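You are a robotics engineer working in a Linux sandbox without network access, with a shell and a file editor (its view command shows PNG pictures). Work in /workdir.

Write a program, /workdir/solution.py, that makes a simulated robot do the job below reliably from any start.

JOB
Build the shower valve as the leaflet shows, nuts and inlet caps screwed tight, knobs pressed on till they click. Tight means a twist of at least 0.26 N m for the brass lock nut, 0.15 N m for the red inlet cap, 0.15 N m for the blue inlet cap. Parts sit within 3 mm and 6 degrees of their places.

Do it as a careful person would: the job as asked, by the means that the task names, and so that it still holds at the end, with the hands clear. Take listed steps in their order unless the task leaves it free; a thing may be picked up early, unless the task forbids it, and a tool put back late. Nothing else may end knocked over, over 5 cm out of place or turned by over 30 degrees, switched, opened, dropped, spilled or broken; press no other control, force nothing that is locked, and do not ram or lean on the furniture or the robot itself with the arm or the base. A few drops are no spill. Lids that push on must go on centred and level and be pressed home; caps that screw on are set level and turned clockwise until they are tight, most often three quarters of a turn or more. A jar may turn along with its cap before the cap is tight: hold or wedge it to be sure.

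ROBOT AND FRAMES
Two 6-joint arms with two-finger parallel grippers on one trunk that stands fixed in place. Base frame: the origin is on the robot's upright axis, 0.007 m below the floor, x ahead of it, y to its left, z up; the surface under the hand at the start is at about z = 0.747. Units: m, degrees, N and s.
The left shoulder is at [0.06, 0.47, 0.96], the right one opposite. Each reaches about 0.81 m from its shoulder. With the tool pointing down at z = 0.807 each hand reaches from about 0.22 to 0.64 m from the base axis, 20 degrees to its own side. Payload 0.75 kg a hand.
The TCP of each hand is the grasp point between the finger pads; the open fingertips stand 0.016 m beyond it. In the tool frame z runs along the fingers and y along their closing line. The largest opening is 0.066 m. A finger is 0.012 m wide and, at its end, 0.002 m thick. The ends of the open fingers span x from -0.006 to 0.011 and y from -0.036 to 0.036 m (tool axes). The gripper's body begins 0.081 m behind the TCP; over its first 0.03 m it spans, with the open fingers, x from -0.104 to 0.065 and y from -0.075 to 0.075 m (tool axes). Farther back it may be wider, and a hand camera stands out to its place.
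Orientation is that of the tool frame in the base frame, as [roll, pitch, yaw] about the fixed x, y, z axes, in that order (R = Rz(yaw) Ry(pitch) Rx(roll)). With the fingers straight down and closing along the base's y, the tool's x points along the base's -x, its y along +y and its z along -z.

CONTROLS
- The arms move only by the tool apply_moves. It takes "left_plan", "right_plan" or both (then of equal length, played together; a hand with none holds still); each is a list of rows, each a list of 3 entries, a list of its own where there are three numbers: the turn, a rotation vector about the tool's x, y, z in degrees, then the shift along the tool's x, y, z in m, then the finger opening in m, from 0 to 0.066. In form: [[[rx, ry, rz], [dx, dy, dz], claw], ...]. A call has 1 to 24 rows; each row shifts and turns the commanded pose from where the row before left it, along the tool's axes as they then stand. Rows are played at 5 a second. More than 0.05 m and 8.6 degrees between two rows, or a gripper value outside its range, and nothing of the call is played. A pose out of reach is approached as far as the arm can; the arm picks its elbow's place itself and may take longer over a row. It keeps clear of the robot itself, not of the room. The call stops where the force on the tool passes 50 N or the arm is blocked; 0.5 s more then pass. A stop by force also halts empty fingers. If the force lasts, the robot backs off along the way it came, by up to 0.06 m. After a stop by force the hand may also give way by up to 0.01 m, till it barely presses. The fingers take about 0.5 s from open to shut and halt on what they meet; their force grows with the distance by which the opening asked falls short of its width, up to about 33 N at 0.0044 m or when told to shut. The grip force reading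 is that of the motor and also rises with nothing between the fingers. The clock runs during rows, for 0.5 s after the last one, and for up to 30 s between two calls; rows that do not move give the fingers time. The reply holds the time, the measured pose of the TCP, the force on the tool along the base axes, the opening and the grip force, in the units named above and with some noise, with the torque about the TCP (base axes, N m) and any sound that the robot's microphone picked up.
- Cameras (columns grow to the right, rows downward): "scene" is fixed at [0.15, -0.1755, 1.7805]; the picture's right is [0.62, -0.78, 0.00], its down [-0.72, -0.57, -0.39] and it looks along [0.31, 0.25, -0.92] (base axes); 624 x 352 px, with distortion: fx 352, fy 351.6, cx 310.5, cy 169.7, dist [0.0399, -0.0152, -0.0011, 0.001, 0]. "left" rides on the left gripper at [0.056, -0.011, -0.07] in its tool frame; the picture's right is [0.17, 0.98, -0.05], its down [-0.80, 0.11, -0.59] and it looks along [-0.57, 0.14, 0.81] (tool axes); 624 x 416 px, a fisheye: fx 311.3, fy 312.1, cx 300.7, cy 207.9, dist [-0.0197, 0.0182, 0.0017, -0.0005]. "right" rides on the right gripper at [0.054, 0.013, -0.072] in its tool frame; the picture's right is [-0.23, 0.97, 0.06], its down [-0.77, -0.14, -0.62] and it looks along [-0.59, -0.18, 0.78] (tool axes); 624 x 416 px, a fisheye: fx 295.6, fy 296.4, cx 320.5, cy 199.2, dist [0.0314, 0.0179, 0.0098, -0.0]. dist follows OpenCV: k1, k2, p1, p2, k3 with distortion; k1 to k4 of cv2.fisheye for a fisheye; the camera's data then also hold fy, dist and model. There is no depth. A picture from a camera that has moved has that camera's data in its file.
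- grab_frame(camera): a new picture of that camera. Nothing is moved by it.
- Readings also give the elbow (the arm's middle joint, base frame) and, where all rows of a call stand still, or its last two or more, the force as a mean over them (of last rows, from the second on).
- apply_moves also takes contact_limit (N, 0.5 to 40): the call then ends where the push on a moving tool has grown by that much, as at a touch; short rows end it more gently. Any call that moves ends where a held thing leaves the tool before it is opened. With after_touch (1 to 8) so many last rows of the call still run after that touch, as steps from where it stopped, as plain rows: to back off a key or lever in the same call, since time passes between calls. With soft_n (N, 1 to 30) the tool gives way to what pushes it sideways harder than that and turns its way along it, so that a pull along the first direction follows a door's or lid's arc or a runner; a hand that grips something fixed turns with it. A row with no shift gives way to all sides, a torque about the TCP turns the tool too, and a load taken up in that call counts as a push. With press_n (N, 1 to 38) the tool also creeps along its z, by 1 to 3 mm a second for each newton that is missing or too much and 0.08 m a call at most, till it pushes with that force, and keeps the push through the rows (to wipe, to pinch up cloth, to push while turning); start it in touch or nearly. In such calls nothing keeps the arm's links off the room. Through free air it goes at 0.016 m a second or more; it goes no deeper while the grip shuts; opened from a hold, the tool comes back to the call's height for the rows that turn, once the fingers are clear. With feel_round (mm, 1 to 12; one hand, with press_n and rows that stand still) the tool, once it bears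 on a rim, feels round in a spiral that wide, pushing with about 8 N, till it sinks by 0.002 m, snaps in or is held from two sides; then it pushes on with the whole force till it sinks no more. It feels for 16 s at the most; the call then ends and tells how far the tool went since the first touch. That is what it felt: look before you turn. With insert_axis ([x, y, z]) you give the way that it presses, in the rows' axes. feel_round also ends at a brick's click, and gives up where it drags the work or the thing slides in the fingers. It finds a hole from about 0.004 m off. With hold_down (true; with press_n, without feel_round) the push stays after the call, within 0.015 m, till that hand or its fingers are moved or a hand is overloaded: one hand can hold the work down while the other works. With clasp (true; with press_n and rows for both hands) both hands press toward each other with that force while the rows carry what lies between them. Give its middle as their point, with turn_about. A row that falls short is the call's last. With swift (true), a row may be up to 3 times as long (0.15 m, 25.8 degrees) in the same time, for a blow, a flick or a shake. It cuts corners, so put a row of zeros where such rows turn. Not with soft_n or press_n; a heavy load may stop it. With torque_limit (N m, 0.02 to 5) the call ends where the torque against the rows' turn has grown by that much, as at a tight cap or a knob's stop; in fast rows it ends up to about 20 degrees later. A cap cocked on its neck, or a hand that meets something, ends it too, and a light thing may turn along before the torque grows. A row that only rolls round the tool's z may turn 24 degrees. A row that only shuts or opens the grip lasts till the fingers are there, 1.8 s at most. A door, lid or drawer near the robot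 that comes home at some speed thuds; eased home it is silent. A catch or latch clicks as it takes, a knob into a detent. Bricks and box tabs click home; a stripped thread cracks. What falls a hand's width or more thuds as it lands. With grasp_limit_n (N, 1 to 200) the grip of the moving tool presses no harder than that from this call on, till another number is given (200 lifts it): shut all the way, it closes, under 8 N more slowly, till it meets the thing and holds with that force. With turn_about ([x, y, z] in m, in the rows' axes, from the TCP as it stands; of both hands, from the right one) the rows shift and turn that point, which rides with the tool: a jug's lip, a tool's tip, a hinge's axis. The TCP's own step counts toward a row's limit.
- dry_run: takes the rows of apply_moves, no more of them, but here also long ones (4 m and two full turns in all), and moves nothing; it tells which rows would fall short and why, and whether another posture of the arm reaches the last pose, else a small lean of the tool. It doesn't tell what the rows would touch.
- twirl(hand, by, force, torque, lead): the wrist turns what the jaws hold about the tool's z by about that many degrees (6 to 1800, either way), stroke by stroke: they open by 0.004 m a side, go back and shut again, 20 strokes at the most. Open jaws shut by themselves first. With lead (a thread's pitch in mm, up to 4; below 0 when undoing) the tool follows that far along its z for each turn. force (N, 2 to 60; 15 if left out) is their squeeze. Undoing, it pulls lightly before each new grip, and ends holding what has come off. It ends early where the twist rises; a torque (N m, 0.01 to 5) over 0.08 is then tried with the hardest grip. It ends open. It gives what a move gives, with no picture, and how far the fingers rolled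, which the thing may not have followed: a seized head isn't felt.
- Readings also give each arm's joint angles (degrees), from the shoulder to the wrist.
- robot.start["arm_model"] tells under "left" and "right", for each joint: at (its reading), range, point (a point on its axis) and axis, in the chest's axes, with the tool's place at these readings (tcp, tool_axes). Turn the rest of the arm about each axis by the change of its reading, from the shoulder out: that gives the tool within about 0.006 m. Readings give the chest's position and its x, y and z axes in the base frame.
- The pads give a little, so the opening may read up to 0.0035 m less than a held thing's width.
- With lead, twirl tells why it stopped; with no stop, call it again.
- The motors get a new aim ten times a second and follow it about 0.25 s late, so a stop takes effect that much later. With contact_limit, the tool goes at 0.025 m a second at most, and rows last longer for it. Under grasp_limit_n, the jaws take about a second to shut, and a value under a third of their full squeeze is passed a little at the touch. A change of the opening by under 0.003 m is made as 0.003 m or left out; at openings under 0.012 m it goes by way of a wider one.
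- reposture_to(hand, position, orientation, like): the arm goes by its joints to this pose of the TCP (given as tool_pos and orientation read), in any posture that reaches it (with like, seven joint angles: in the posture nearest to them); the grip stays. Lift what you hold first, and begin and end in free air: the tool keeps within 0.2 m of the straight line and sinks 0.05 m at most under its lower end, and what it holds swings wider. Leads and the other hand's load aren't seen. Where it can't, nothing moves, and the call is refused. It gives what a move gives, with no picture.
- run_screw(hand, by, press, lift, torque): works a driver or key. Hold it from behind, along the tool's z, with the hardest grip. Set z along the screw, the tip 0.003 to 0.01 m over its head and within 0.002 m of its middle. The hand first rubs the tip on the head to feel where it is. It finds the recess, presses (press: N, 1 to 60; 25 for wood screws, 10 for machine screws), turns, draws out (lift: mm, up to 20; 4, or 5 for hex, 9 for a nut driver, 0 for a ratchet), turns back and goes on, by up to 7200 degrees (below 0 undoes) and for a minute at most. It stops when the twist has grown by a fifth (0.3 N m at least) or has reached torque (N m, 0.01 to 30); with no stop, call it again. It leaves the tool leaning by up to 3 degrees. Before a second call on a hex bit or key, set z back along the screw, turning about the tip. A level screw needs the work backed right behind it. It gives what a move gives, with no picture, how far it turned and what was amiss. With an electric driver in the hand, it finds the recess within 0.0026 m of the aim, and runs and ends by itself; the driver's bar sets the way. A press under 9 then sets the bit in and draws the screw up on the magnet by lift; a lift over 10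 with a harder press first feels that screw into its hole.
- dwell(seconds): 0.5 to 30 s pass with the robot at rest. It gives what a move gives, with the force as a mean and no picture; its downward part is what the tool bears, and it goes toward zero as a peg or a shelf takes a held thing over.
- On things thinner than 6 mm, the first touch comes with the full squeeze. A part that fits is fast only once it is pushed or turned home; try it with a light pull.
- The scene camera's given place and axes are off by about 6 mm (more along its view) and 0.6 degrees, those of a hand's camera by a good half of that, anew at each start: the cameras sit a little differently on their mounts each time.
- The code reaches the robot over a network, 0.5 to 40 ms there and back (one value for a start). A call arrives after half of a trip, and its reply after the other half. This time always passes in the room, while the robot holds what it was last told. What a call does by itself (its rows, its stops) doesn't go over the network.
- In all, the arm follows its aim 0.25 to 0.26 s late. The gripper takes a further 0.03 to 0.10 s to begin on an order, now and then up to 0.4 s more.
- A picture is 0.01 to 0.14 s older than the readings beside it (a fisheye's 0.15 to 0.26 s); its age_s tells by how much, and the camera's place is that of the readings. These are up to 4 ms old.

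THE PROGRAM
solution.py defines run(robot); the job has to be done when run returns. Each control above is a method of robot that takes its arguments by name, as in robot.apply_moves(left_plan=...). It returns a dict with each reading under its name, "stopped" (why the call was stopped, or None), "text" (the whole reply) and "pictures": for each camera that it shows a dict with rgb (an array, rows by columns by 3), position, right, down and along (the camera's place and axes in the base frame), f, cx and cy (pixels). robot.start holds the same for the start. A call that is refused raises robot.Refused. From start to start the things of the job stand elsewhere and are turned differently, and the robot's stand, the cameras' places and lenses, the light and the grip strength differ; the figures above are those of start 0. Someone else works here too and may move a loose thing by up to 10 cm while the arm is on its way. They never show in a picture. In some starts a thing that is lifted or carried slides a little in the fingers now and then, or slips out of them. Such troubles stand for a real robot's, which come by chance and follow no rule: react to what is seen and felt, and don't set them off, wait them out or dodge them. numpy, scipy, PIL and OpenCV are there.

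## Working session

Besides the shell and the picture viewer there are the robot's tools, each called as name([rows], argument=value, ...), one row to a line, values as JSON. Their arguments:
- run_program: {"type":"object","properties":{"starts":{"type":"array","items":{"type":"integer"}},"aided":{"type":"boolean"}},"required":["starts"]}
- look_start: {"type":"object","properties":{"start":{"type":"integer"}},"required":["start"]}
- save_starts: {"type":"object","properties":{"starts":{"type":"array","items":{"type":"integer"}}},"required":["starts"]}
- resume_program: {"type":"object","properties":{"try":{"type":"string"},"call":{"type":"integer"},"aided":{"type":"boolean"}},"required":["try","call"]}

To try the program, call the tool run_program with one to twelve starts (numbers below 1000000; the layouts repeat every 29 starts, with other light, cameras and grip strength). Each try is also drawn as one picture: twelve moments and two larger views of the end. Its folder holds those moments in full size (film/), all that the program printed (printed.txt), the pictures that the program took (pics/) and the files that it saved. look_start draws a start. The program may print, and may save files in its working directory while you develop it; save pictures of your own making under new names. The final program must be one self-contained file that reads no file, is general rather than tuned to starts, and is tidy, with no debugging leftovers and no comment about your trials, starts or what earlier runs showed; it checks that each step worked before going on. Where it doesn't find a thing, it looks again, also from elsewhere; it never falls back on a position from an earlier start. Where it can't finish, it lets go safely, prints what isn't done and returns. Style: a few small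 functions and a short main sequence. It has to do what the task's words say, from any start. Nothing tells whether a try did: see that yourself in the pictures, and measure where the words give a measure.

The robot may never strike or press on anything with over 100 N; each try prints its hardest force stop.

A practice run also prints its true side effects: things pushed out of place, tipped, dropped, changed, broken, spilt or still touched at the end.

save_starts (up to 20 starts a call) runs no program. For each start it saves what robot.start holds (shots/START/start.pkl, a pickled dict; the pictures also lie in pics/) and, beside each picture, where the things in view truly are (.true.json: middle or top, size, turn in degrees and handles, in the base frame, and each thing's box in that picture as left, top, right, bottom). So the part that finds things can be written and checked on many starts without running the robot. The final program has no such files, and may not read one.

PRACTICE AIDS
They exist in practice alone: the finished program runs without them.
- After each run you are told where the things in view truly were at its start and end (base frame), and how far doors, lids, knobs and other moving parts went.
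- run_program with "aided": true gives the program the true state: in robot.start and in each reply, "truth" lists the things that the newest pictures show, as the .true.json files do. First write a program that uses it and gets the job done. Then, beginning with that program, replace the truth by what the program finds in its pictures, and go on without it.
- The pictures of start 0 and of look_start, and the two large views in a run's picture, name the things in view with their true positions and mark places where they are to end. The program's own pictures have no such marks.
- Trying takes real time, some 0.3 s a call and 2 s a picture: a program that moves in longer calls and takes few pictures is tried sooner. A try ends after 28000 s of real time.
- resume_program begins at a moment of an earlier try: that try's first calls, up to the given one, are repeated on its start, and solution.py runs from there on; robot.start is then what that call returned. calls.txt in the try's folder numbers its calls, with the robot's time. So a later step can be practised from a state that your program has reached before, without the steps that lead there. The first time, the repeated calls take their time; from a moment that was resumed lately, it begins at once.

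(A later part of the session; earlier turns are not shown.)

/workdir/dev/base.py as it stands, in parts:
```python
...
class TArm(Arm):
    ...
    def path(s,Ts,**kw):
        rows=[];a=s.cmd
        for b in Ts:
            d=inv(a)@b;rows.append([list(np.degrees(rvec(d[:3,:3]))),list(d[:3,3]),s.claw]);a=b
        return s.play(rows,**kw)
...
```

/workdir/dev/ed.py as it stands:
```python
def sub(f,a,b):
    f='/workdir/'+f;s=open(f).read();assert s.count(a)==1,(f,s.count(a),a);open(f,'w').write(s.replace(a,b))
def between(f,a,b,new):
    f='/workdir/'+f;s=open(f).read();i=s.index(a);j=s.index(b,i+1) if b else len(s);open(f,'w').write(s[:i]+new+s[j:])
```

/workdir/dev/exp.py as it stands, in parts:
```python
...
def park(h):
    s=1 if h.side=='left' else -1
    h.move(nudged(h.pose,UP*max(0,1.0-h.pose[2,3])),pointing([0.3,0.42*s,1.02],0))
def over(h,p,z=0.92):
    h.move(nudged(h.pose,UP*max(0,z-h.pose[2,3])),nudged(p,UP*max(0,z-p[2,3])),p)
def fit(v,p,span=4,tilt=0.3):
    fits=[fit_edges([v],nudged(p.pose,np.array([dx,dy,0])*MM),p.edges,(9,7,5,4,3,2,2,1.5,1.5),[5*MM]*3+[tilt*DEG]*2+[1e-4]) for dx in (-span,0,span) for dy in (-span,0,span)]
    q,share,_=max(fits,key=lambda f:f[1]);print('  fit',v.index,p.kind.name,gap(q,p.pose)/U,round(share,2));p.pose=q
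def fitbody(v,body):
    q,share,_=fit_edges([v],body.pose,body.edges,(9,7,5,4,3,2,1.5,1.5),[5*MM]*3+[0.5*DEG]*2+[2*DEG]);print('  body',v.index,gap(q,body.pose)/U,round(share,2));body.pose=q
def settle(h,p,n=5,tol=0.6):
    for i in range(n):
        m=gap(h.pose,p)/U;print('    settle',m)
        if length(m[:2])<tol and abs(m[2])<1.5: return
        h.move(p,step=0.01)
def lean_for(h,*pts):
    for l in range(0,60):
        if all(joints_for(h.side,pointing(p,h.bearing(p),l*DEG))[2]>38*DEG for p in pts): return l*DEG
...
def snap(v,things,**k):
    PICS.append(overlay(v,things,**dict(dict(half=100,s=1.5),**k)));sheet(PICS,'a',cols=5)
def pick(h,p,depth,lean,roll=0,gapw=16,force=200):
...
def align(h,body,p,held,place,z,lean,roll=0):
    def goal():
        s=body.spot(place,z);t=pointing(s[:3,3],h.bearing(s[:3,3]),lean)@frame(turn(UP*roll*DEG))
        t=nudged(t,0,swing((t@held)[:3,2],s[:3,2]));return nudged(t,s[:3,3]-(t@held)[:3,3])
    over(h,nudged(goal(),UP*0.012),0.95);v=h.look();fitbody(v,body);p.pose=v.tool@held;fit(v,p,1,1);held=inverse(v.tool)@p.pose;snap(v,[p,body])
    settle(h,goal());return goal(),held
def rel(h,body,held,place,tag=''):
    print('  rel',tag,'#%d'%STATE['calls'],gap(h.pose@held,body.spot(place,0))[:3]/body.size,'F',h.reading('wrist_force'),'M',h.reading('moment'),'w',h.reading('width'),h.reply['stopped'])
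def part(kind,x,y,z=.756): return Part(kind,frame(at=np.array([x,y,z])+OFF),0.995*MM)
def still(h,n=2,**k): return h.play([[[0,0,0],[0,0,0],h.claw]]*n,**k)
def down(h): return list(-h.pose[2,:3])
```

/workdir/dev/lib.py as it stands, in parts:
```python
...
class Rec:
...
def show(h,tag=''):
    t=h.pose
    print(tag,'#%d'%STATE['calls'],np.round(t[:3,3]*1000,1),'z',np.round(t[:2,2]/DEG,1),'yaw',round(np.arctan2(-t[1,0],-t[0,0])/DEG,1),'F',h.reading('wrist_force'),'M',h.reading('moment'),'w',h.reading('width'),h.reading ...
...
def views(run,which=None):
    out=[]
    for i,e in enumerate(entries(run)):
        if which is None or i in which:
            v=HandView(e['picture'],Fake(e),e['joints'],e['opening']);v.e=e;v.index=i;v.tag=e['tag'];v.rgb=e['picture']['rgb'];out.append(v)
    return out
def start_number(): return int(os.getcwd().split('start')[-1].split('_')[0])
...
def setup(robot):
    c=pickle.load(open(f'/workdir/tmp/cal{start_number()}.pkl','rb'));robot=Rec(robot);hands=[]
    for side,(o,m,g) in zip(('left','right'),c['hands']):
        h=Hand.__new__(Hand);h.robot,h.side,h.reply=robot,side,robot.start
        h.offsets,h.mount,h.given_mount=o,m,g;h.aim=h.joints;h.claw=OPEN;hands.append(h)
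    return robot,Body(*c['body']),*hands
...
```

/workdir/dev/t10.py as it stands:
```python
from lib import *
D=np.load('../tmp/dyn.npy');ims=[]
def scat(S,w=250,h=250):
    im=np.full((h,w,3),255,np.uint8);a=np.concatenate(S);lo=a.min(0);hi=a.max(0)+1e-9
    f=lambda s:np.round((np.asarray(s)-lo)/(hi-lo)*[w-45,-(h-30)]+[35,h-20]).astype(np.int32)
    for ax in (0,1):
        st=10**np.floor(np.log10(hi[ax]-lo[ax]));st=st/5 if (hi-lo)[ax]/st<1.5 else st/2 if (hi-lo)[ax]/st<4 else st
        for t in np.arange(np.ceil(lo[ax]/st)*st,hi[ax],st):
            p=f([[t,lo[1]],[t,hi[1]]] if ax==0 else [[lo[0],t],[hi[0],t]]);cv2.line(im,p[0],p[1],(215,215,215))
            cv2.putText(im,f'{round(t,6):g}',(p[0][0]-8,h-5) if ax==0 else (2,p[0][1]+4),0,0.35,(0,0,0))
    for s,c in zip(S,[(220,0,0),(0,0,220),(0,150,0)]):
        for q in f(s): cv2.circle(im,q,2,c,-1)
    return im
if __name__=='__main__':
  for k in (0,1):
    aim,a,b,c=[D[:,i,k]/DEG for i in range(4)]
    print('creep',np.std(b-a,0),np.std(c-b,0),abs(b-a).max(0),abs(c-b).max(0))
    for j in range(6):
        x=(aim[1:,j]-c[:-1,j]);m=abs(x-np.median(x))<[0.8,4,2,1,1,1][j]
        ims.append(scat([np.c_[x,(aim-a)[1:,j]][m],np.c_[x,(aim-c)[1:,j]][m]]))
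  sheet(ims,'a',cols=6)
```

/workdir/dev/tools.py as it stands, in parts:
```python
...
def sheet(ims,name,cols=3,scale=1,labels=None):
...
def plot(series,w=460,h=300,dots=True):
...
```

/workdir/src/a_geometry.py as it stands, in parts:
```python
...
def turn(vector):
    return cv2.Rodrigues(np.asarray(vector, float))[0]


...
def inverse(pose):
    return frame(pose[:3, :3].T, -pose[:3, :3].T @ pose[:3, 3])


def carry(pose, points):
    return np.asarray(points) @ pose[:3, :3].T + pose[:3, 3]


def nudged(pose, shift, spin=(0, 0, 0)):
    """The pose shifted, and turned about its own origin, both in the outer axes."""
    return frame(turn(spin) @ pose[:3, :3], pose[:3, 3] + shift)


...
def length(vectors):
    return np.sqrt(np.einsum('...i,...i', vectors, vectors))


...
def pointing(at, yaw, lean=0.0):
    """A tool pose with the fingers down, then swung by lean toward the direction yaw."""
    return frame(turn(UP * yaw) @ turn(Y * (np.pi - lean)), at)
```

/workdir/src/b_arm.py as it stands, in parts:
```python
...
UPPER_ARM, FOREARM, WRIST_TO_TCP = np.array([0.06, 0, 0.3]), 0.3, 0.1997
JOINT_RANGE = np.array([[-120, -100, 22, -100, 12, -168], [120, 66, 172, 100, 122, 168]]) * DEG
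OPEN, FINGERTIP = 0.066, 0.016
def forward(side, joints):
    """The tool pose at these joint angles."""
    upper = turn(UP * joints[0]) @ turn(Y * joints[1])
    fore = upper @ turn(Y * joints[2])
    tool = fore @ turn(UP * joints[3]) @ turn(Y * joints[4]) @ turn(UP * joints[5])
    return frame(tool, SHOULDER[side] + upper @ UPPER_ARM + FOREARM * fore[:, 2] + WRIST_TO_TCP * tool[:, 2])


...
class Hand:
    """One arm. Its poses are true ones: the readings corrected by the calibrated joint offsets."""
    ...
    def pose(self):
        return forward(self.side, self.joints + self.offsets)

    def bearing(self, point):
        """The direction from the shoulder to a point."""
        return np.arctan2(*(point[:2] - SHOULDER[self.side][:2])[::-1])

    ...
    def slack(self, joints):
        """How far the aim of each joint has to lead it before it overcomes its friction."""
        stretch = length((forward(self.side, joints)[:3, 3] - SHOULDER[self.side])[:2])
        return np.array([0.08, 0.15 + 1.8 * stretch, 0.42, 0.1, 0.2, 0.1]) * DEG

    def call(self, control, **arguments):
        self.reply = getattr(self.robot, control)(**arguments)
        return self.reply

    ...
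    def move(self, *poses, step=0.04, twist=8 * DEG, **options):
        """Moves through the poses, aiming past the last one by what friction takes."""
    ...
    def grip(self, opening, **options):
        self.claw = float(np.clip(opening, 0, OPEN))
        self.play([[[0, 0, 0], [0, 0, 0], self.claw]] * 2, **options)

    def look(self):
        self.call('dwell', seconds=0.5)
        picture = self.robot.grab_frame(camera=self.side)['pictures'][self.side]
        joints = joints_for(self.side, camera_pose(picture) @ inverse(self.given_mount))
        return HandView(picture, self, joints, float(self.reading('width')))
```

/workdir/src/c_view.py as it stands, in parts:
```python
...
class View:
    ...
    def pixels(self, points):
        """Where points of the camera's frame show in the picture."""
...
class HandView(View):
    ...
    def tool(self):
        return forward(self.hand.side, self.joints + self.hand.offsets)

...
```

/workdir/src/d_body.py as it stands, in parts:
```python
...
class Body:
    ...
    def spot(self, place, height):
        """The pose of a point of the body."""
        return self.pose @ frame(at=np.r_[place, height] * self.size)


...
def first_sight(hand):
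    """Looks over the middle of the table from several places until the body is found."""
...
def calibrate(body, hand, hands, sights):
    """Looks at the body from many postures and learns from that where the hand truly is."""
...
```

View /workdir/tmp/a.png

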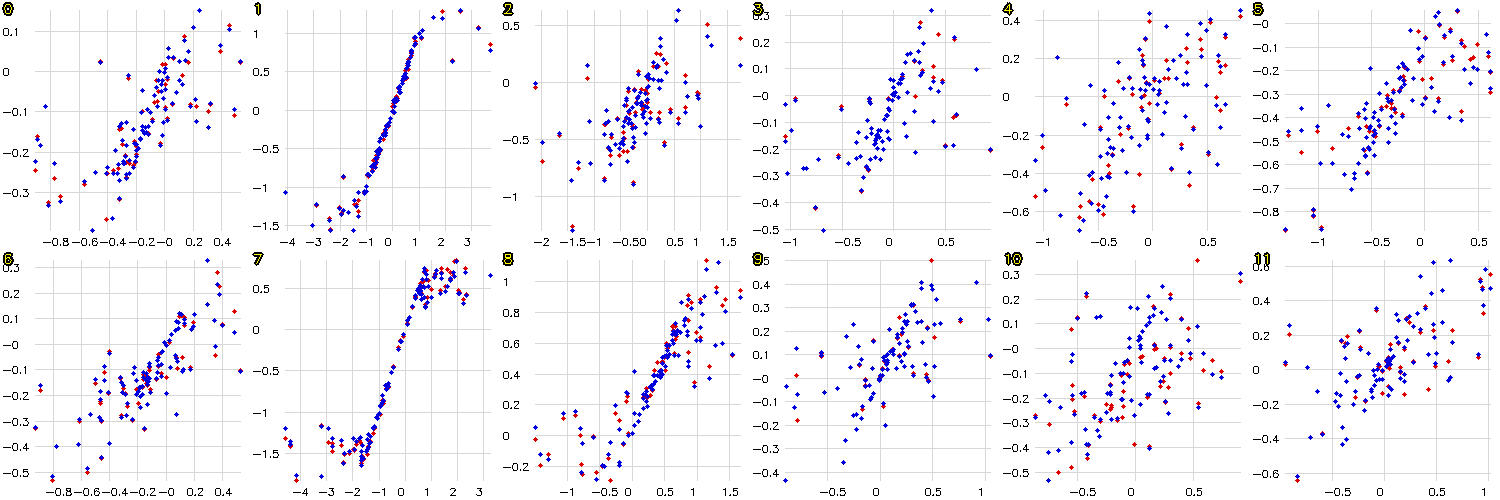

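```bash
cd /workdir/dev; cat > t11.py <<'E'
from t10 import *
def jac(side,q):
    p=forward(side,q);return np.array([gap(forward(side,q+d*1e-5),p)/1e-5 for d in np.eye(6)]).T
for k,side in enumerate(('left','right')):
    aim,a,b,c,f,f2=[D[:,i,k] for i in range(6)]
    t1=np.array([jac(side,q).T@w for q,w in zip(a,f)]);t2=np.array([jac(side,q).T@w for q,w in zip(b,f2)])
    print(aim.mean(0)/DEG)
    for j in range(6):
        ims.append(scat([np.c_[(aim-a)[:,j]/DEG,t1[:,j]],np.c_[(aim-b)[:,j]/DEG,t2[:,j]]]))
        print(j,np.polyfit((aim-b)[:,j]/DEG,t2[:,j],1),np.corrcoef((aim-b)[:,j],t2[:,j])[0,1].round(2))
sheet(ims,'a',cols=6)
E
python3 t11.py
```

```text
[-20.12  38.11  68.11   0.95  74.16  -3.23]
0 [-0.36 -0.02] -0.17
1 [-0.4  -0.04] -0.43
2 [-0.92 -0.5 ] -0.28
3 [-0.12 -0.  ] -0.18
4 [-0.8  -0.29] -0.34
5 [-0.03 -0.01] -0.27
[ 18.65  12.54 110.53  -1.98  59.65  -1.23]
0 [-0.24  0.  ] -0.19
1 [-0.23  0.03] -0.44
2 [-2.15  0.85] -0.72
3 [-0.15  0.02] -0.24
4 [-0.17 -0.09] -0.06
5 [-0.03  0.  ] -0.29
```

View /workdir/tmp/a.png

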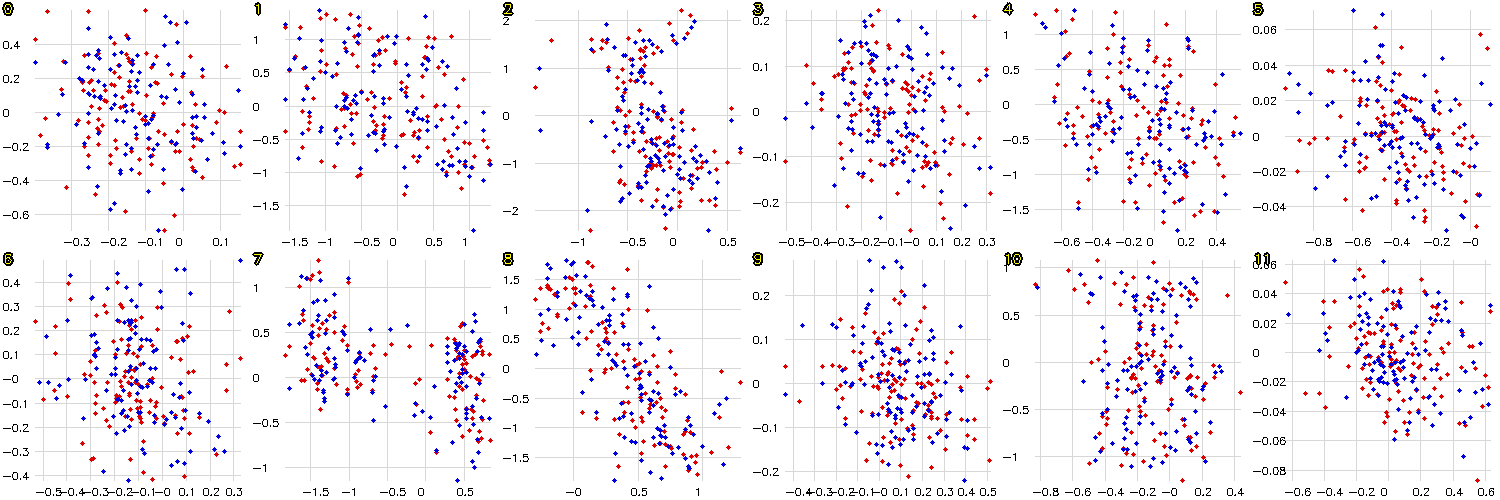

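```bash
cd /workdir/dev; cat > t12.py <<'E'
from t10 import *
for k,side in enumerate(('left','right')):
    aim,a,b,c=[D[:,i,k] for i in range(4)]
    def pred(x): return aim[1:]-np.clip(aim[1:]-c[:-1],(x[:6]-x[6:])*DEG,(x[:6]+x[6:])*DEG)
    x=least_squares(lambda x:(pred(x)-c[1:]).ravel()/DEG,np.r_[np.median(aim-c,0)/DEG,[0.1]*6]).x
    e=np.array([gap(forward(side,p),forward(side,q))[:3]@turn(UP*q[0]) for p,q in zip(pred(x),c[1:])])/MM
    r=(pred(x)-c[1:])/DEG
    print(x,np.std(r,0),'tcp',e.std(0));print(np.corrcoef(r.T))
    ims+= [plot([np.c_[np.arange(50),aim[:50,j]/DEG-x[j]],np.c_[np.arange(50),c[:50,j]/DEG]],500,250) for j in (0,2,4)]
sheet(ims,'a',cols=3)
E
python3 t12.py
```

```text
[-0.12 -0.13 -0.25 -0.08 -0.08 -0.36  0.1   1.14  0.28  0.13  0.21  0.19] [0.08 0.11 0.25 0.11 0.24 0.14] tcp [0.86 0.6  1.25]
[[ 1.    0.05  0.07 -0.47 -0.11  0.51]
 [ 0.05  1.   -0.4   0.01  0.23  0.14]
 [ 0.07 -0.4   1.   -0.03 -0.71 -0.11]
 [-0.47  0.01 -0.03  1.    0.05 -0.33]
 [-0.11  0.23 -0.71  0.05  1.    0.07]
 [ 0.51  0.14 -0.11 -0.33  0.07  1.  ]]
[-0.11 -0.45  0.37  0.08 -0.14  0.1   0.14  0.99  0.39  0.12  0.14  0.21] [0.12 0.12 0.15 0.12 0.17 0.18] tcp [0.77 0.7  0.67]
[[ 1.   -0.03  0.02 -0.36 -0.03  0.53]
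 [-0.03  1.   -0.53 -0.15  0.34  0.08]
 [ 0.02 -0.53  1.   -0.11 -0.52  0.06]
 [-0.36 -0.15 -0.11  1.    0.12 -0.51]
 [-0.03  0.34 -0.52  0.12  1.    0.05]
 [ 0.53  0.08  0.06 -0.51  0.05  1.  ]]
```

View /workdir/tmp/a.png

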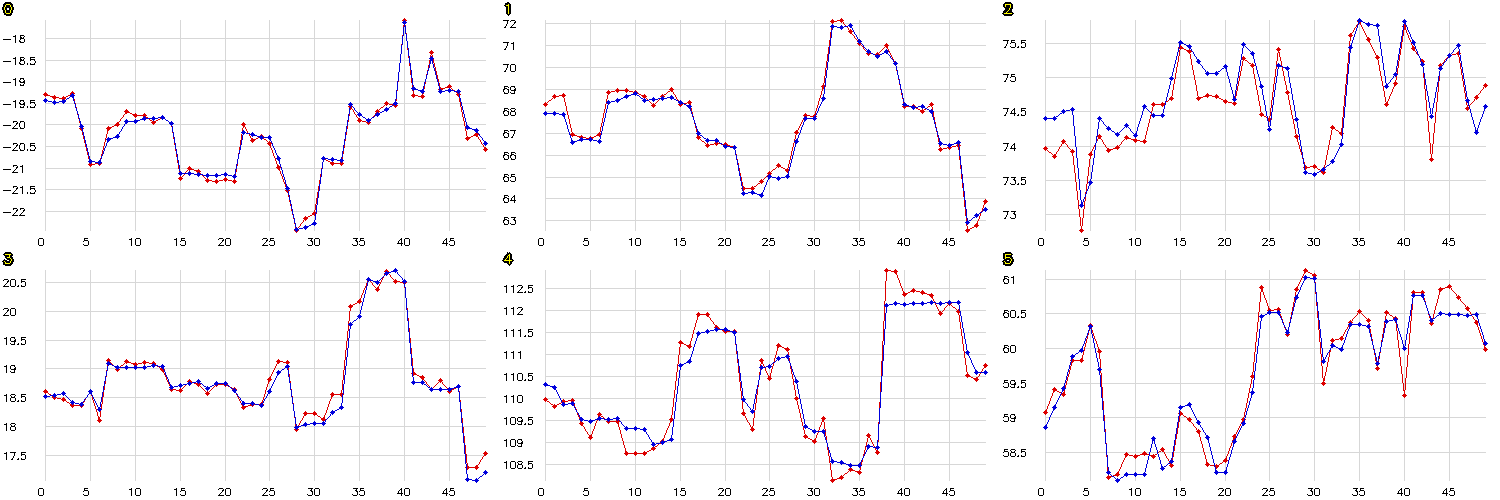

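```bash
cd /workdir; tail -1 runs/011_start0/calls.txt; python3 - <<'E'
import sys;sys.path.insert(0,'dev')
from ed import *
sub('src/b_arm.py',"[0.08, 0.15 + 1.8 * stretch, 0.42, 0.1, 0.2, 0.1]","[0.07, 0.5 + 0.9 * stretch, 0.25, 0.08, 0.12, 0.1]")
sub('dev/exp.py',"m=gap(h.pose,p)/U;print('    settle',m)\n        if length(m[:2])<tol and abs(m[2])<1.5: return\n        h.move(p,step=0.01)","h.move(p,step=0.01);m=gap(h.pose,p)/U;o.append(m[:3].round(1))\n        if length(m[:2])<tol and abs(m[2])<1.5: break\n    print('    settle',*o)")
sub('dev/exp.py',"def settle(h,p,n=5,tol=0.6):","def settle(h,p,n=4,tol=1.0):\n    o=[]")
sub('dev/exp.py',"over(h,nudged(goal(),UP*0.012),0.95)","over(h,nudged(goal(),UP*0.012),0.88+held[2,3])")
sub('dev/exp.py',">38*DEG",">44*DEG")
E
cat > solution.py <<'E'
import sys
sys.path.insert(0,'/workdir/dev')
from exp import *
def run(robot):
    robot,body,L,R=setup(robot)
    for (k,x,y),place in zip(((RED_CAP,.560,.372),(BLUE_CAP,.496,.405)),INLETS):
        p=part(k,x,y);lean=lean_for(L,p.at(40),body.spot(place,90)[:3,3]);print('lean',lean/DEG)
        held=pick(L,p,14,lean,force=20)
        g,held=align(L,body,p,held,place,56,lean)
        for dz in (8,14,20,26):
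            L.move(nudged(g,-UP*dz*MM),step=0.003);rel(L,body,held,place,56-dz)
        still(L,2,press_n=6,feel_round=4,insert_axis=down(L));rel(L,body,held,place,'feel')
        v=L.look();p.pose=v.tool@held;snap(v,[p,body])
        L.call('twirl',hand='left',by=720,force=20,torque=0.22,lead=1.5);L.aim=L.joints;rel(L,body,held,place,'twirl');show(L)
        L.grip(0.045);L.move(nudged(L.pose,UP*0.03));L.move(nudged(g,UP*0.005));v=L.look();fitbody(v,body);p.pose=body.spot(place,32);fit(v,p,2,2);snap(v,[p,body])
E
```

```text
139 197.5 s grab_frame
```

resume_program(try="011_start0", call=139)

```text
start 0: the program ran to its end; ended at 325 s after 60 calls; force stops 0; side effects: none; picture: runs/013_start0/film.png
truly, at the start (base frame, m): shower valve body middle [0.425, 0.056, 0.775], turned -16.0 degrees; flow cartridge middle [0.682, 0.405, 0.784], turned -157.0 degrees; chrome sleeve middle [0.416, -0.236, 0.778], turned 49.0 degrees; trim ring middle [0.357, -0.177, 0.76], turned -148.0 degrees; thermostat cartridge middle [0.635, 0.36, 0.792], turned -172.0 degrees; chrome sleeve middle [0.642, -0.321, 0.769], turned 0.0 degrees; trim ring middle [0.314, -0.253, 0.76], turned -167.0 degrees; flow cartridge middle [0.657, 0.249, 0.784], turned -14.0 degrees; chrome sleeve middle [0.49, -0.384, 0.778], turned 104.0 degrees; trim ring middle [0.3, -0.323, 0.76], turned -73.0 degrees; temperature stop ring middle [0.417, 0.398, 0.761], turned -18.0 degrees; inlet strainer middle [0.465, 0.261, 0.775], turned 91.0 degrees; inlet strainer middle [0.486, 0.364, 0.775], turned 51.0 degrees; brass lock nut middle [0.441, 0.307, 0.763], turned 52.0 degrees; flow knob middle [0.47, -0.185, 0.769], turned 83.0 degrees; brass lock nut middle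 [0.4, 0.243, 0.763], turned -112.0 degrees
truly, at the end (base frame, m): shower valve body middle [0.385, 0.074, 0.775], turned 11.0 degrees; flow cartridge middle [0.682, 0.405, 0.784], turned -157.0 degrees; chrome sleeve middle [0.416, -0.236, 0.778], turned 49.0 degrees; trim ring middle [0.357, -0.177, 0.76], turned -148.0 degrees; thermostat cartridge middle [0.634, 0.362, 0.792], turned -173.0 degrees; chrome sleeve middle [0.642, -0.321, 0.769], turned 0.0 degrees; trim ring middle [0.314, -0.253, 0.76], turned -167.0 degrees; flow cartridge middle [0.657, 0.249, 0.784], turned -14.0 degrees; chrome sleeve middle [0.49, -0.384, 0.778], turned 104.0 degrees; trim ring middle [0.3, -0.323, 0.76], turned -73.0 degrees; temperature stop ring middle [0.416, 0.4, 0.761], turned -18.0 degrees; inlet strainer middle [0.358, 0.033, 0.78], turned 103.0 degrees; inlet strainer middle [0.424, 0.045, 0.78], turned 73.0 degrees; brass lock nut middle [0.44, 0.309, 0.763], turned 53.0 degrees; flow knob middle [0.47, -0.185, 0.769], turned 83.0 degrees; temperature knob middle [0.551, -0.187, 0.772], turned -110.0 degrees
mmanded pose is now the measured one']
  rel feel #21 [11.89  4.41  7.7 ] F [-2.5  2.1  3.6] M [-0.11 -0.06 -0.02] w 0.0 stopped in row 2 (left hand): it sank and bears again, or is held from two sides; the commanded pose is now the measured one
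   # 24 twirl ['fingers rolled: 0.0', 'strokes: 0', 'stopped: the jaws are shut, and hold nothing']
  rel twirl #24 [11.89  4.41  7.8 ] F [-2.5  2.   1.8] M [-0.1  -0.05 -0.01] w 0.0 the jaws are shut, and hold nothing
 #24 [403.1  40.1 793.1] z [-1.3  0.9] yaw -53.1 F [-2.5  2.   1.8] M [-0.1  -0.05 -0.01] w 0.0 19.1
   # 27 apply_moves ['stopped in row 2 (left hand): the arm was blocked (hand on something outside); the commanded pose is now the measured one']
  body 4 [-0.48  0.26  0.14  0.08 -0.05  0.4 ] 0.09
  fit 4 red cap [ 0.47  4.04  0.22  0.15 -0.14  0.  ] 0.13
lean 8.0
  fit 5 blue cap [-1.41  3.24 -1.16 -0.01  0.04 -0.  ] 0.67
    settle [ 0.8 -1.6  0.3] [3.2 0.  0.3]
    settle [-0.7  2.   0.4] [0.2 1.  0.5]
at #36 [496.6 410.4 782.3] z [ 8.  -1.1] yaw -8.1 F [-1.1  0.2  1. ] M [ 0.07  0.16 -0.02] w 0.044 0.0
shut #37 [496.2 409.6 780.8] z [ 7.8 -1.1] yaw -8.1 F [-4.3  1.2  1.6] M [-0.03 -0.12 -0.01] w 0.0246 19.0
  fit 6 blue cap [-4.01  0.08  4.21 -1.97 -0.62  0.  ] 0.67
up #40 [493.9 409.7 835.8] z [ 7.  -1.1] yaw -8.2 F [-0.4 -0.6 -2.7] M [-0.05 -0.11  0.01] w 0.0246 18.9
  held [ 3.32 -0.1   3.38]
  body 7 [-0.66 -0.16 -0.91  0.11  0.01 -1.14] 0.13
  fit 7 blue cap [ 0.15 -0.1  -0.14 -0.52  0.01  0.  ] 0.65
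    settle [-0.5  3.  -4.6] [-1.3  0.7 -5.4] [-0.6  0.  -2.4] [-0.3 -0.5  0.2]
  rel 48 #48 [-0.38  0.49 52.04] F [-3.   3.9  0.1] M [0.01 0.02 0.02] w 0.0246 None
  rel 42 #49 [-0.48  0.7  42.58] F [-5.1  6.2  1. ] M [0.13 0.1  0.  ] w 0.0246 None
  rel 36 #50 [-0.03 -2.01 37.32] F [ 2.1 -2.6  2.3] M [ 0.13  0.08 -0.02] w 0.0246 None
  rel 30 #51 [-0.54  0.41 29.97] F [-1.9  1.2  1.5] M [0.13 0.1  0.01] w 0.0246 None
   # 52 apply_moves ['the left tool went since the first touch: [0.0064, -0.0014, 0.0]']
  rel feel #52 [ 7.44 -2.79 13.1 ] F [-4.6  7.2  6. ] M [-0.06  0.   -0.02] w 0.0246 None
   # 55 twirl ['fingers rolled: 102.0', 'strokes: 2', 'stopped: the grip shut on nothing']
  rel twirl #55 [-10.15 -23.57  28.69] F [ 0.2 -0.4  0.2] M [0.07 0.04 0.02] w 0.0 the grip shut on nothing
 #55 [434.4  -5.8 795.8] z [ 6.  -3.8] yaw 131.3 F [ 0.2 -0.4  0.2] M [0.07 0.04 0.02] w 0.0 16.5
  body 9 [ 0.13  0.99 -0.65  0.42  0.04  1.46] 0.16
  fit 9 blue cap [ 0.3   0.81 -3.97 -2.91  1.51 -0.01] 0.19
```

```bash
cd /workdir; head -c 2600 runs/013_start0/printed.txt
```

```text
lean 0.0
  fit 0 red cap [ 1.27  6.74  6.37 -0.01 -0.   -0.  ] 0.12
    settle [ 0.3 -0.7 -0.4]
    settle [0.5 0.5 0.2]
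at #5 [564.8 380.2 789.6] z [-0.2  0.1] yaw -10.2 F [ 0.2 -0.1  1.6] M [0.01 0.19 0.02] w 0.0429 0.0
shut #6 [565.2 380.1 789.4] z [-0.  0.] yaw -10.2 F [ 2.9 -0.6  0.8] M [0.03 0.11 0.03] w 0.0 19.0
  fit 1 red cap [-2.61 -1.84 -1.47 -0.19 -0.43 -0.  ] 0.19
up #9 [563.9 380.2 841.4] z [-0.6  0.1] yaw -10.1 F [ 0.1  0.8 -3. ] M [-0.03 -0.16 -0.03] w 0.0 18.3
  held [ 3.18 -2.78 10.51]
  body 2 [ 0.09 -0.04  0.13 -0.28 -0.08 -0.01] 0.74
  fit 2 red cap [ 1.48 -5.3  -9.66 -1.06 -1.21  0.  ] 0.2
    settle [-0.7  0.3 -3.6] [ 0.4  0.4 -1.7] [ 0.5  0.3 -1.7] [ 0.5  0.3 -1.7]
  rel 48 #17 [ 0.78  0.02 48.26] F [ 1.4 -1.2  1.5] M [0.01 0.06 0.  ] w 0.0 None
  rel 42 #18 [ 1.37 -0.39 46.15] F [ 0.9 -1.6  1.4] M [0.08 0.11 0.  ] w 0.0 None
  rel 36 #19 [-1.07  2.12 33.6 ] F [-4.8  6.3  1.3] M [-0.04  0.02  0.  ] w 0.0 None
  rel 30 #20 [-0.28  1.42 33.31] F [-3.9  5.7  4.8] M [0.08 0.1  0.01] w 0.0 None
   # 21 apply_moves ['the left tool went since the first touch: [0.0115, 0.0034, -0.0253]', 'stopped in row 2 (left hand): it sank and bears again, or is held from two sides; the commanded pose is now the measured one']
  rel feel #21 [11.89  4.41  7.7 ] F [-2.5  2.1  3.6] M [-0.11 -0.06 -0.02] w 0.0 stopped in row 2 (left hand): it sank and bears again, or is held from two sides; the commanded pose is now the measured one
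   # 24 twirl ['fingers rolled: 0.0', 'strokes: 0', 'stopped: the jaws are shut, and hold nothing']
  rel twirl #24 [11.89  4.41  7.8 ] F [-2.5  2.   1.8] M [-0.1  -0.05 -0.01] w 0.0 the jaws are shut, and hold nothing
 #24 [403.1  40.1 793.1] z [-1.3  0.9] yaw -53.1 F [-2.5  2.   1.8] M [-0.1  -0.05 -0.01] w 0.0 19.1
   # 27 apply_moves ['stopped in row 2 (left hand): the arm was blocked (hand on something outside); the commanded pose is now the measured one']
  body 4 [-0.48  0.26  0.14  0.08 -0.05  0.4 ] 0.09
  fit 4 red cap [ 0.47  4.04  0.22  0.15 -0.14  0.  ] 0.13
lean 8.0
  fit 5 blue cap [-1.41  3.24 -1.16 -0.01  0.04 -0.  ] 0.67
    settle [ 0.8 -1.6  0.3] [3.2 0.  0.3]
    settle [-0.7  2.   0.4] [0.2 1.  0.5]
at #36 [496.6 410.4 782.3] z [ 8.  -1.1] yaw -8.1 F [-1.1  0.2  1. ] M [ 0.07  0.16 -0.02] w 0.044 0.0
shut #37 [496.2 409.6 780.8] z [ 7.8 -1.1] yaw -8.1 F [-4.3  1.2  1.6] M [-0.03 -0.12 -0.01] w 0.0246 19.0
  fit 6 blue cap [-4.01  0.08  4.21 -1.97 -0.62  0.  ] 0.67
up #40 [493.9 409.7 835.8] z [ 7.  -1.1] yaw -8.2 F [-0.4 -0.6 -2.7] M [-0.05 -0.11  0.01] w 0.0246 18.9
  held [ 3.32 -0.1   3.38]
  body 7 [-0
```

View /workdir/tmp/a.png

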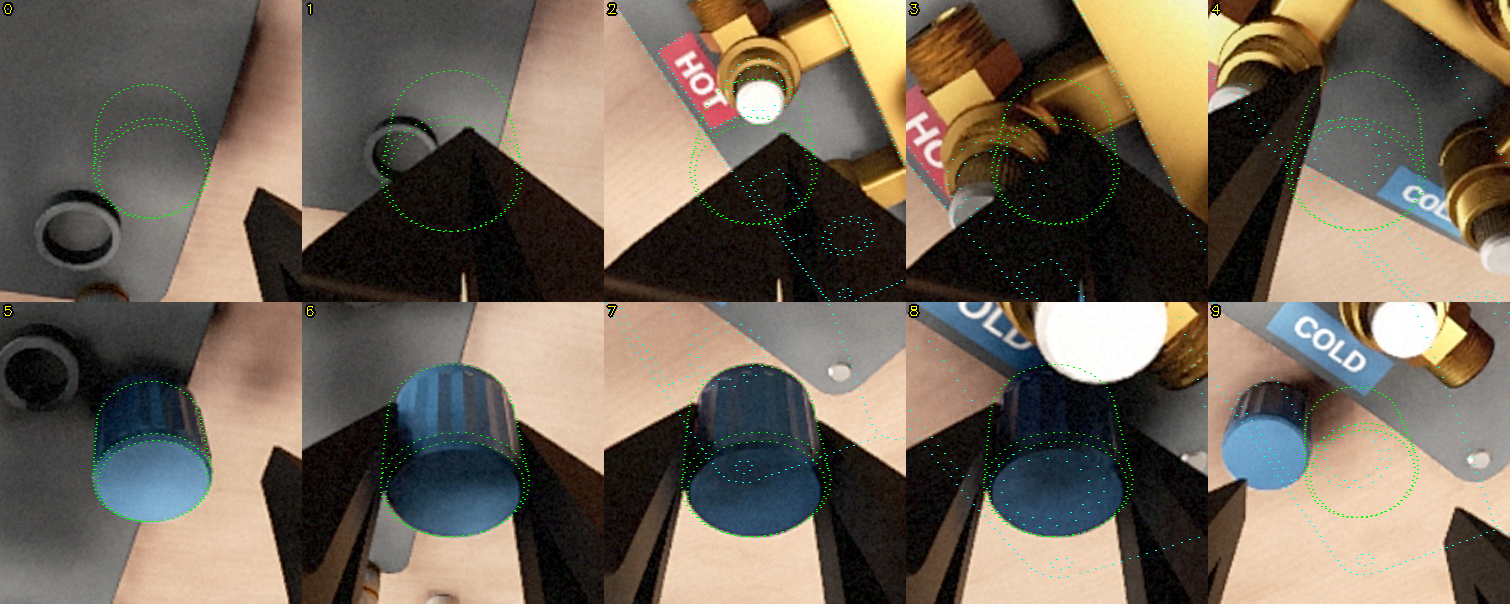

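```bash
cd /workdir/dev; cat > t13.py <<'E'
from lib import *
V=views('009_start0')
sheet([V[i].rgb for i in (0,3,4,16,21,9)],'a',cols=2,labels=(0,3,4,16,21,9))
E
python3 t13.py
```

```text
(no output)
```

View /workdir/tmp/a.png

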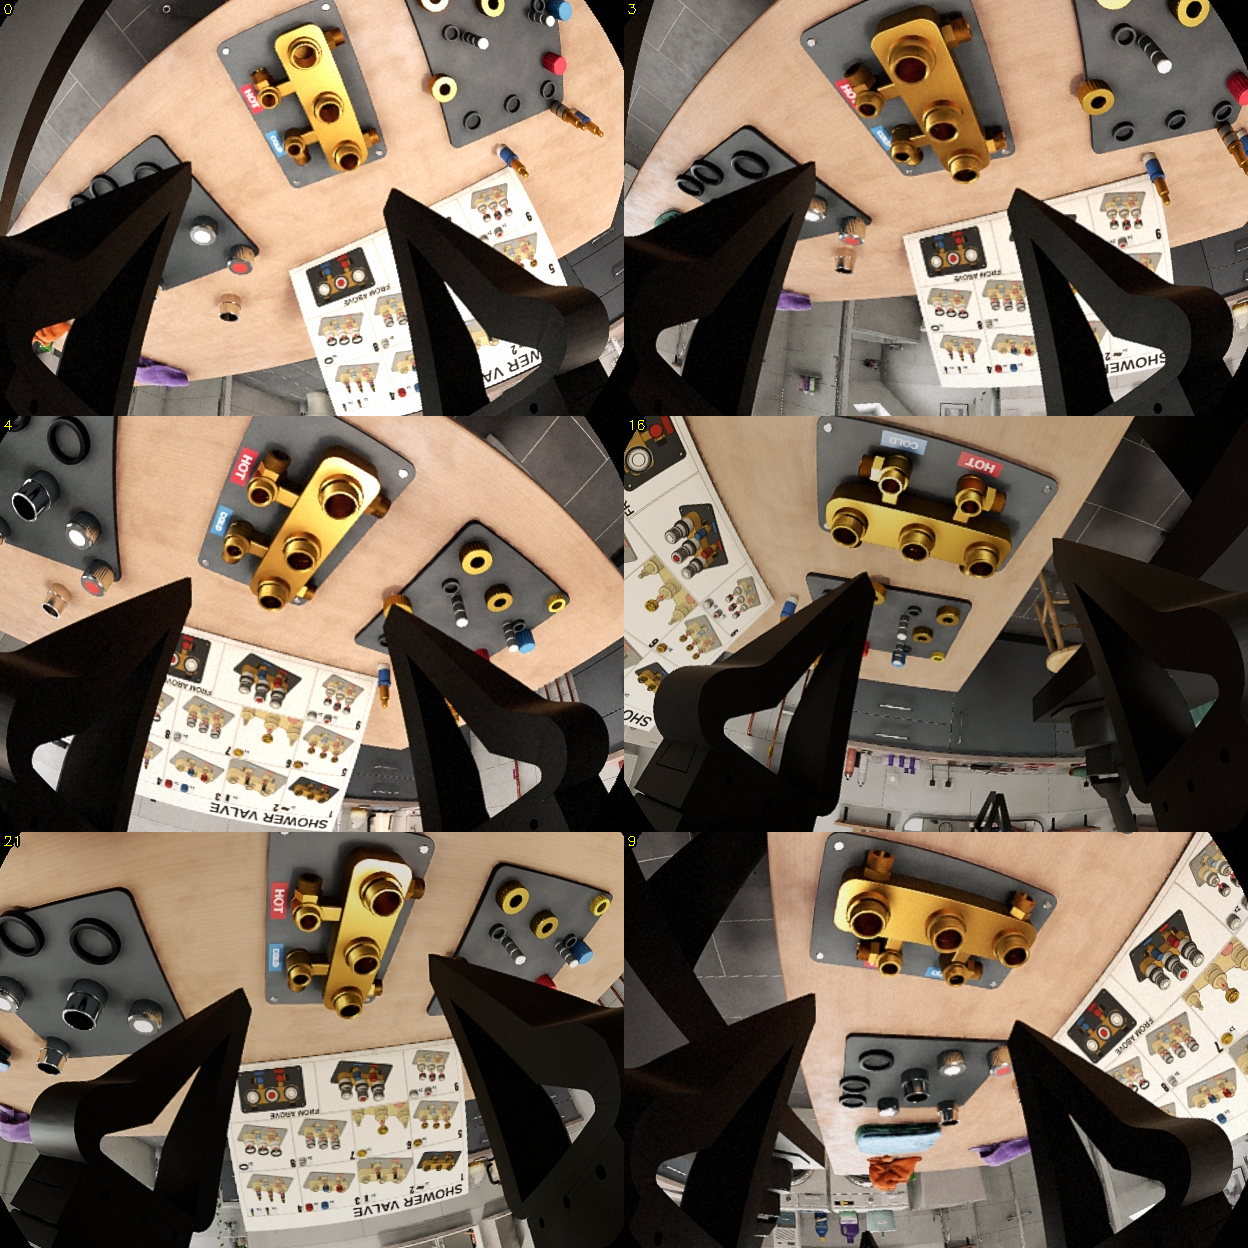

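View /workdir/runs/011_start0/film.png

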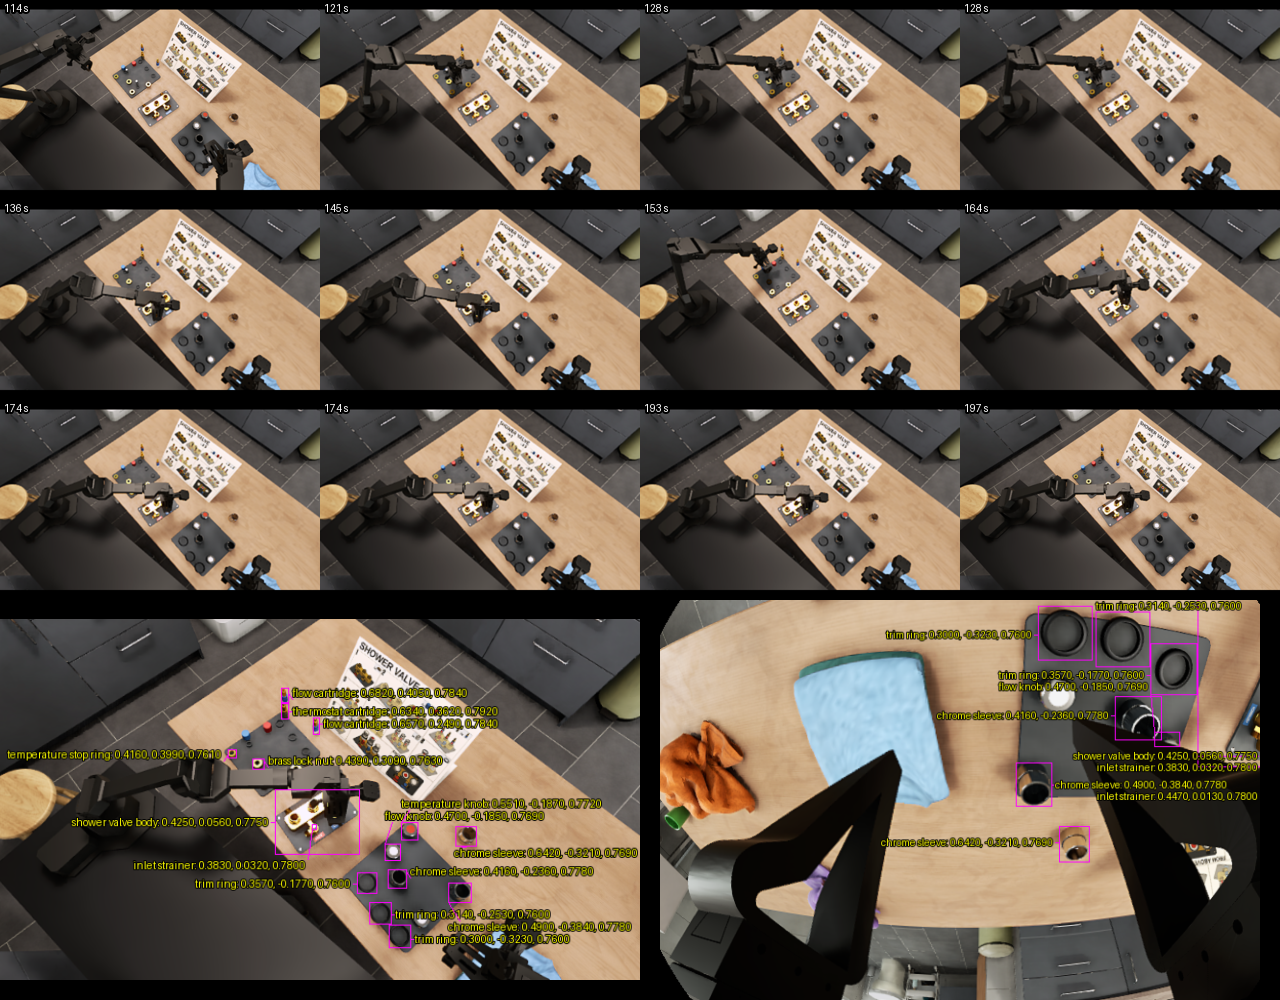

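```bash
cd /workdir/dev; cat >> lib.py <<'E'
def triangulate(obs,x0):
    r=least_squares(lambda x:np.concatenate([v.pixels(carry(inverse(v.camera),x))-u for v,u in obs]),x0);return r.x,abs(r.fun).max()
E
cat > t13.py <<'E'
from lib import *
np.set_printoptions(precision=3)
V=views('009_start0')
for o in ({0:(511,168),3:(531,189),4:(376,258),16:(151,186)},{0:(289,270),3:(280,237)},{21:(468,363),4:(335,414)},{3:(316,386),21:(232,398)}):
    print(triangulate([(V[i],u) for i,u in o.items()],[.7,0,.8]))
E
python3 t13.py
```

```text
(array([0.698, 0.249, 0.763]), np.float64(8.338831109279283))
(array([ 0.639, -0.157,  0.758]), np.float64(0.9927790260773577))
(array([0.878, 0.249, 1.019]), np.float64(2.165743339853293))
(array([ 0.859, -0.236,  1.018]), np.float64(0.3133136743952605))
```

```bash
cd /workdir; cat > solution.py <<'E'
import sys
sys.path.insert(0,'/workdir/dev')
from exp import *
def survey(h,body):
    s=1 if h.side=='left' else -1
    for ahead,aside in ((-0.14,0.2),(0,0.2),(0.14,0.22),(0.14,0.42),(0,0.42),(-0.14,0.42)):
        at=np.array([max(body.pose[0,3]+ahead,0.25),s*aside,body.pose[2,3]+0.19])
        h.move(next(filter(h.reaches,[pointing(at,h.bearing(at)/2,l*DEG) for l in range(0,60,4)])));h.look('survey')
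def run(robot):
    robot=Rec(robot)
    L,R=hands=Hand(robot,'left'),Hand(robot,'right')
    park(R)
    body=first_sight(L);sights=[]
    calibrate(body,L,hands,sights);n=len(sights)
    survey(L,body)
    park(L)
    calibrate(body,R,hands,sights)
    survey(R,body)
    park(R)
    pickle.dump(dict(body=(body.pose,body.size),hands=[(h.offsets,h.mount,h.given_mount) for h in hands],sights=[(v.index,s,w) for v,s,w in sights]),open(f'/workdir/tmp/cal{start_number()}.pkl','wb'))
    print(n,len(sights))
E
python3 - <<'E'
import sys;sys.path.insert(0,'dev')
from ed import *
sub('src/b_arm.py',"[-120, -100, 22, -100, 12, -168]","[-120, -100, 32, -100, 12, -168]")
E
```

```text
(no output)
```

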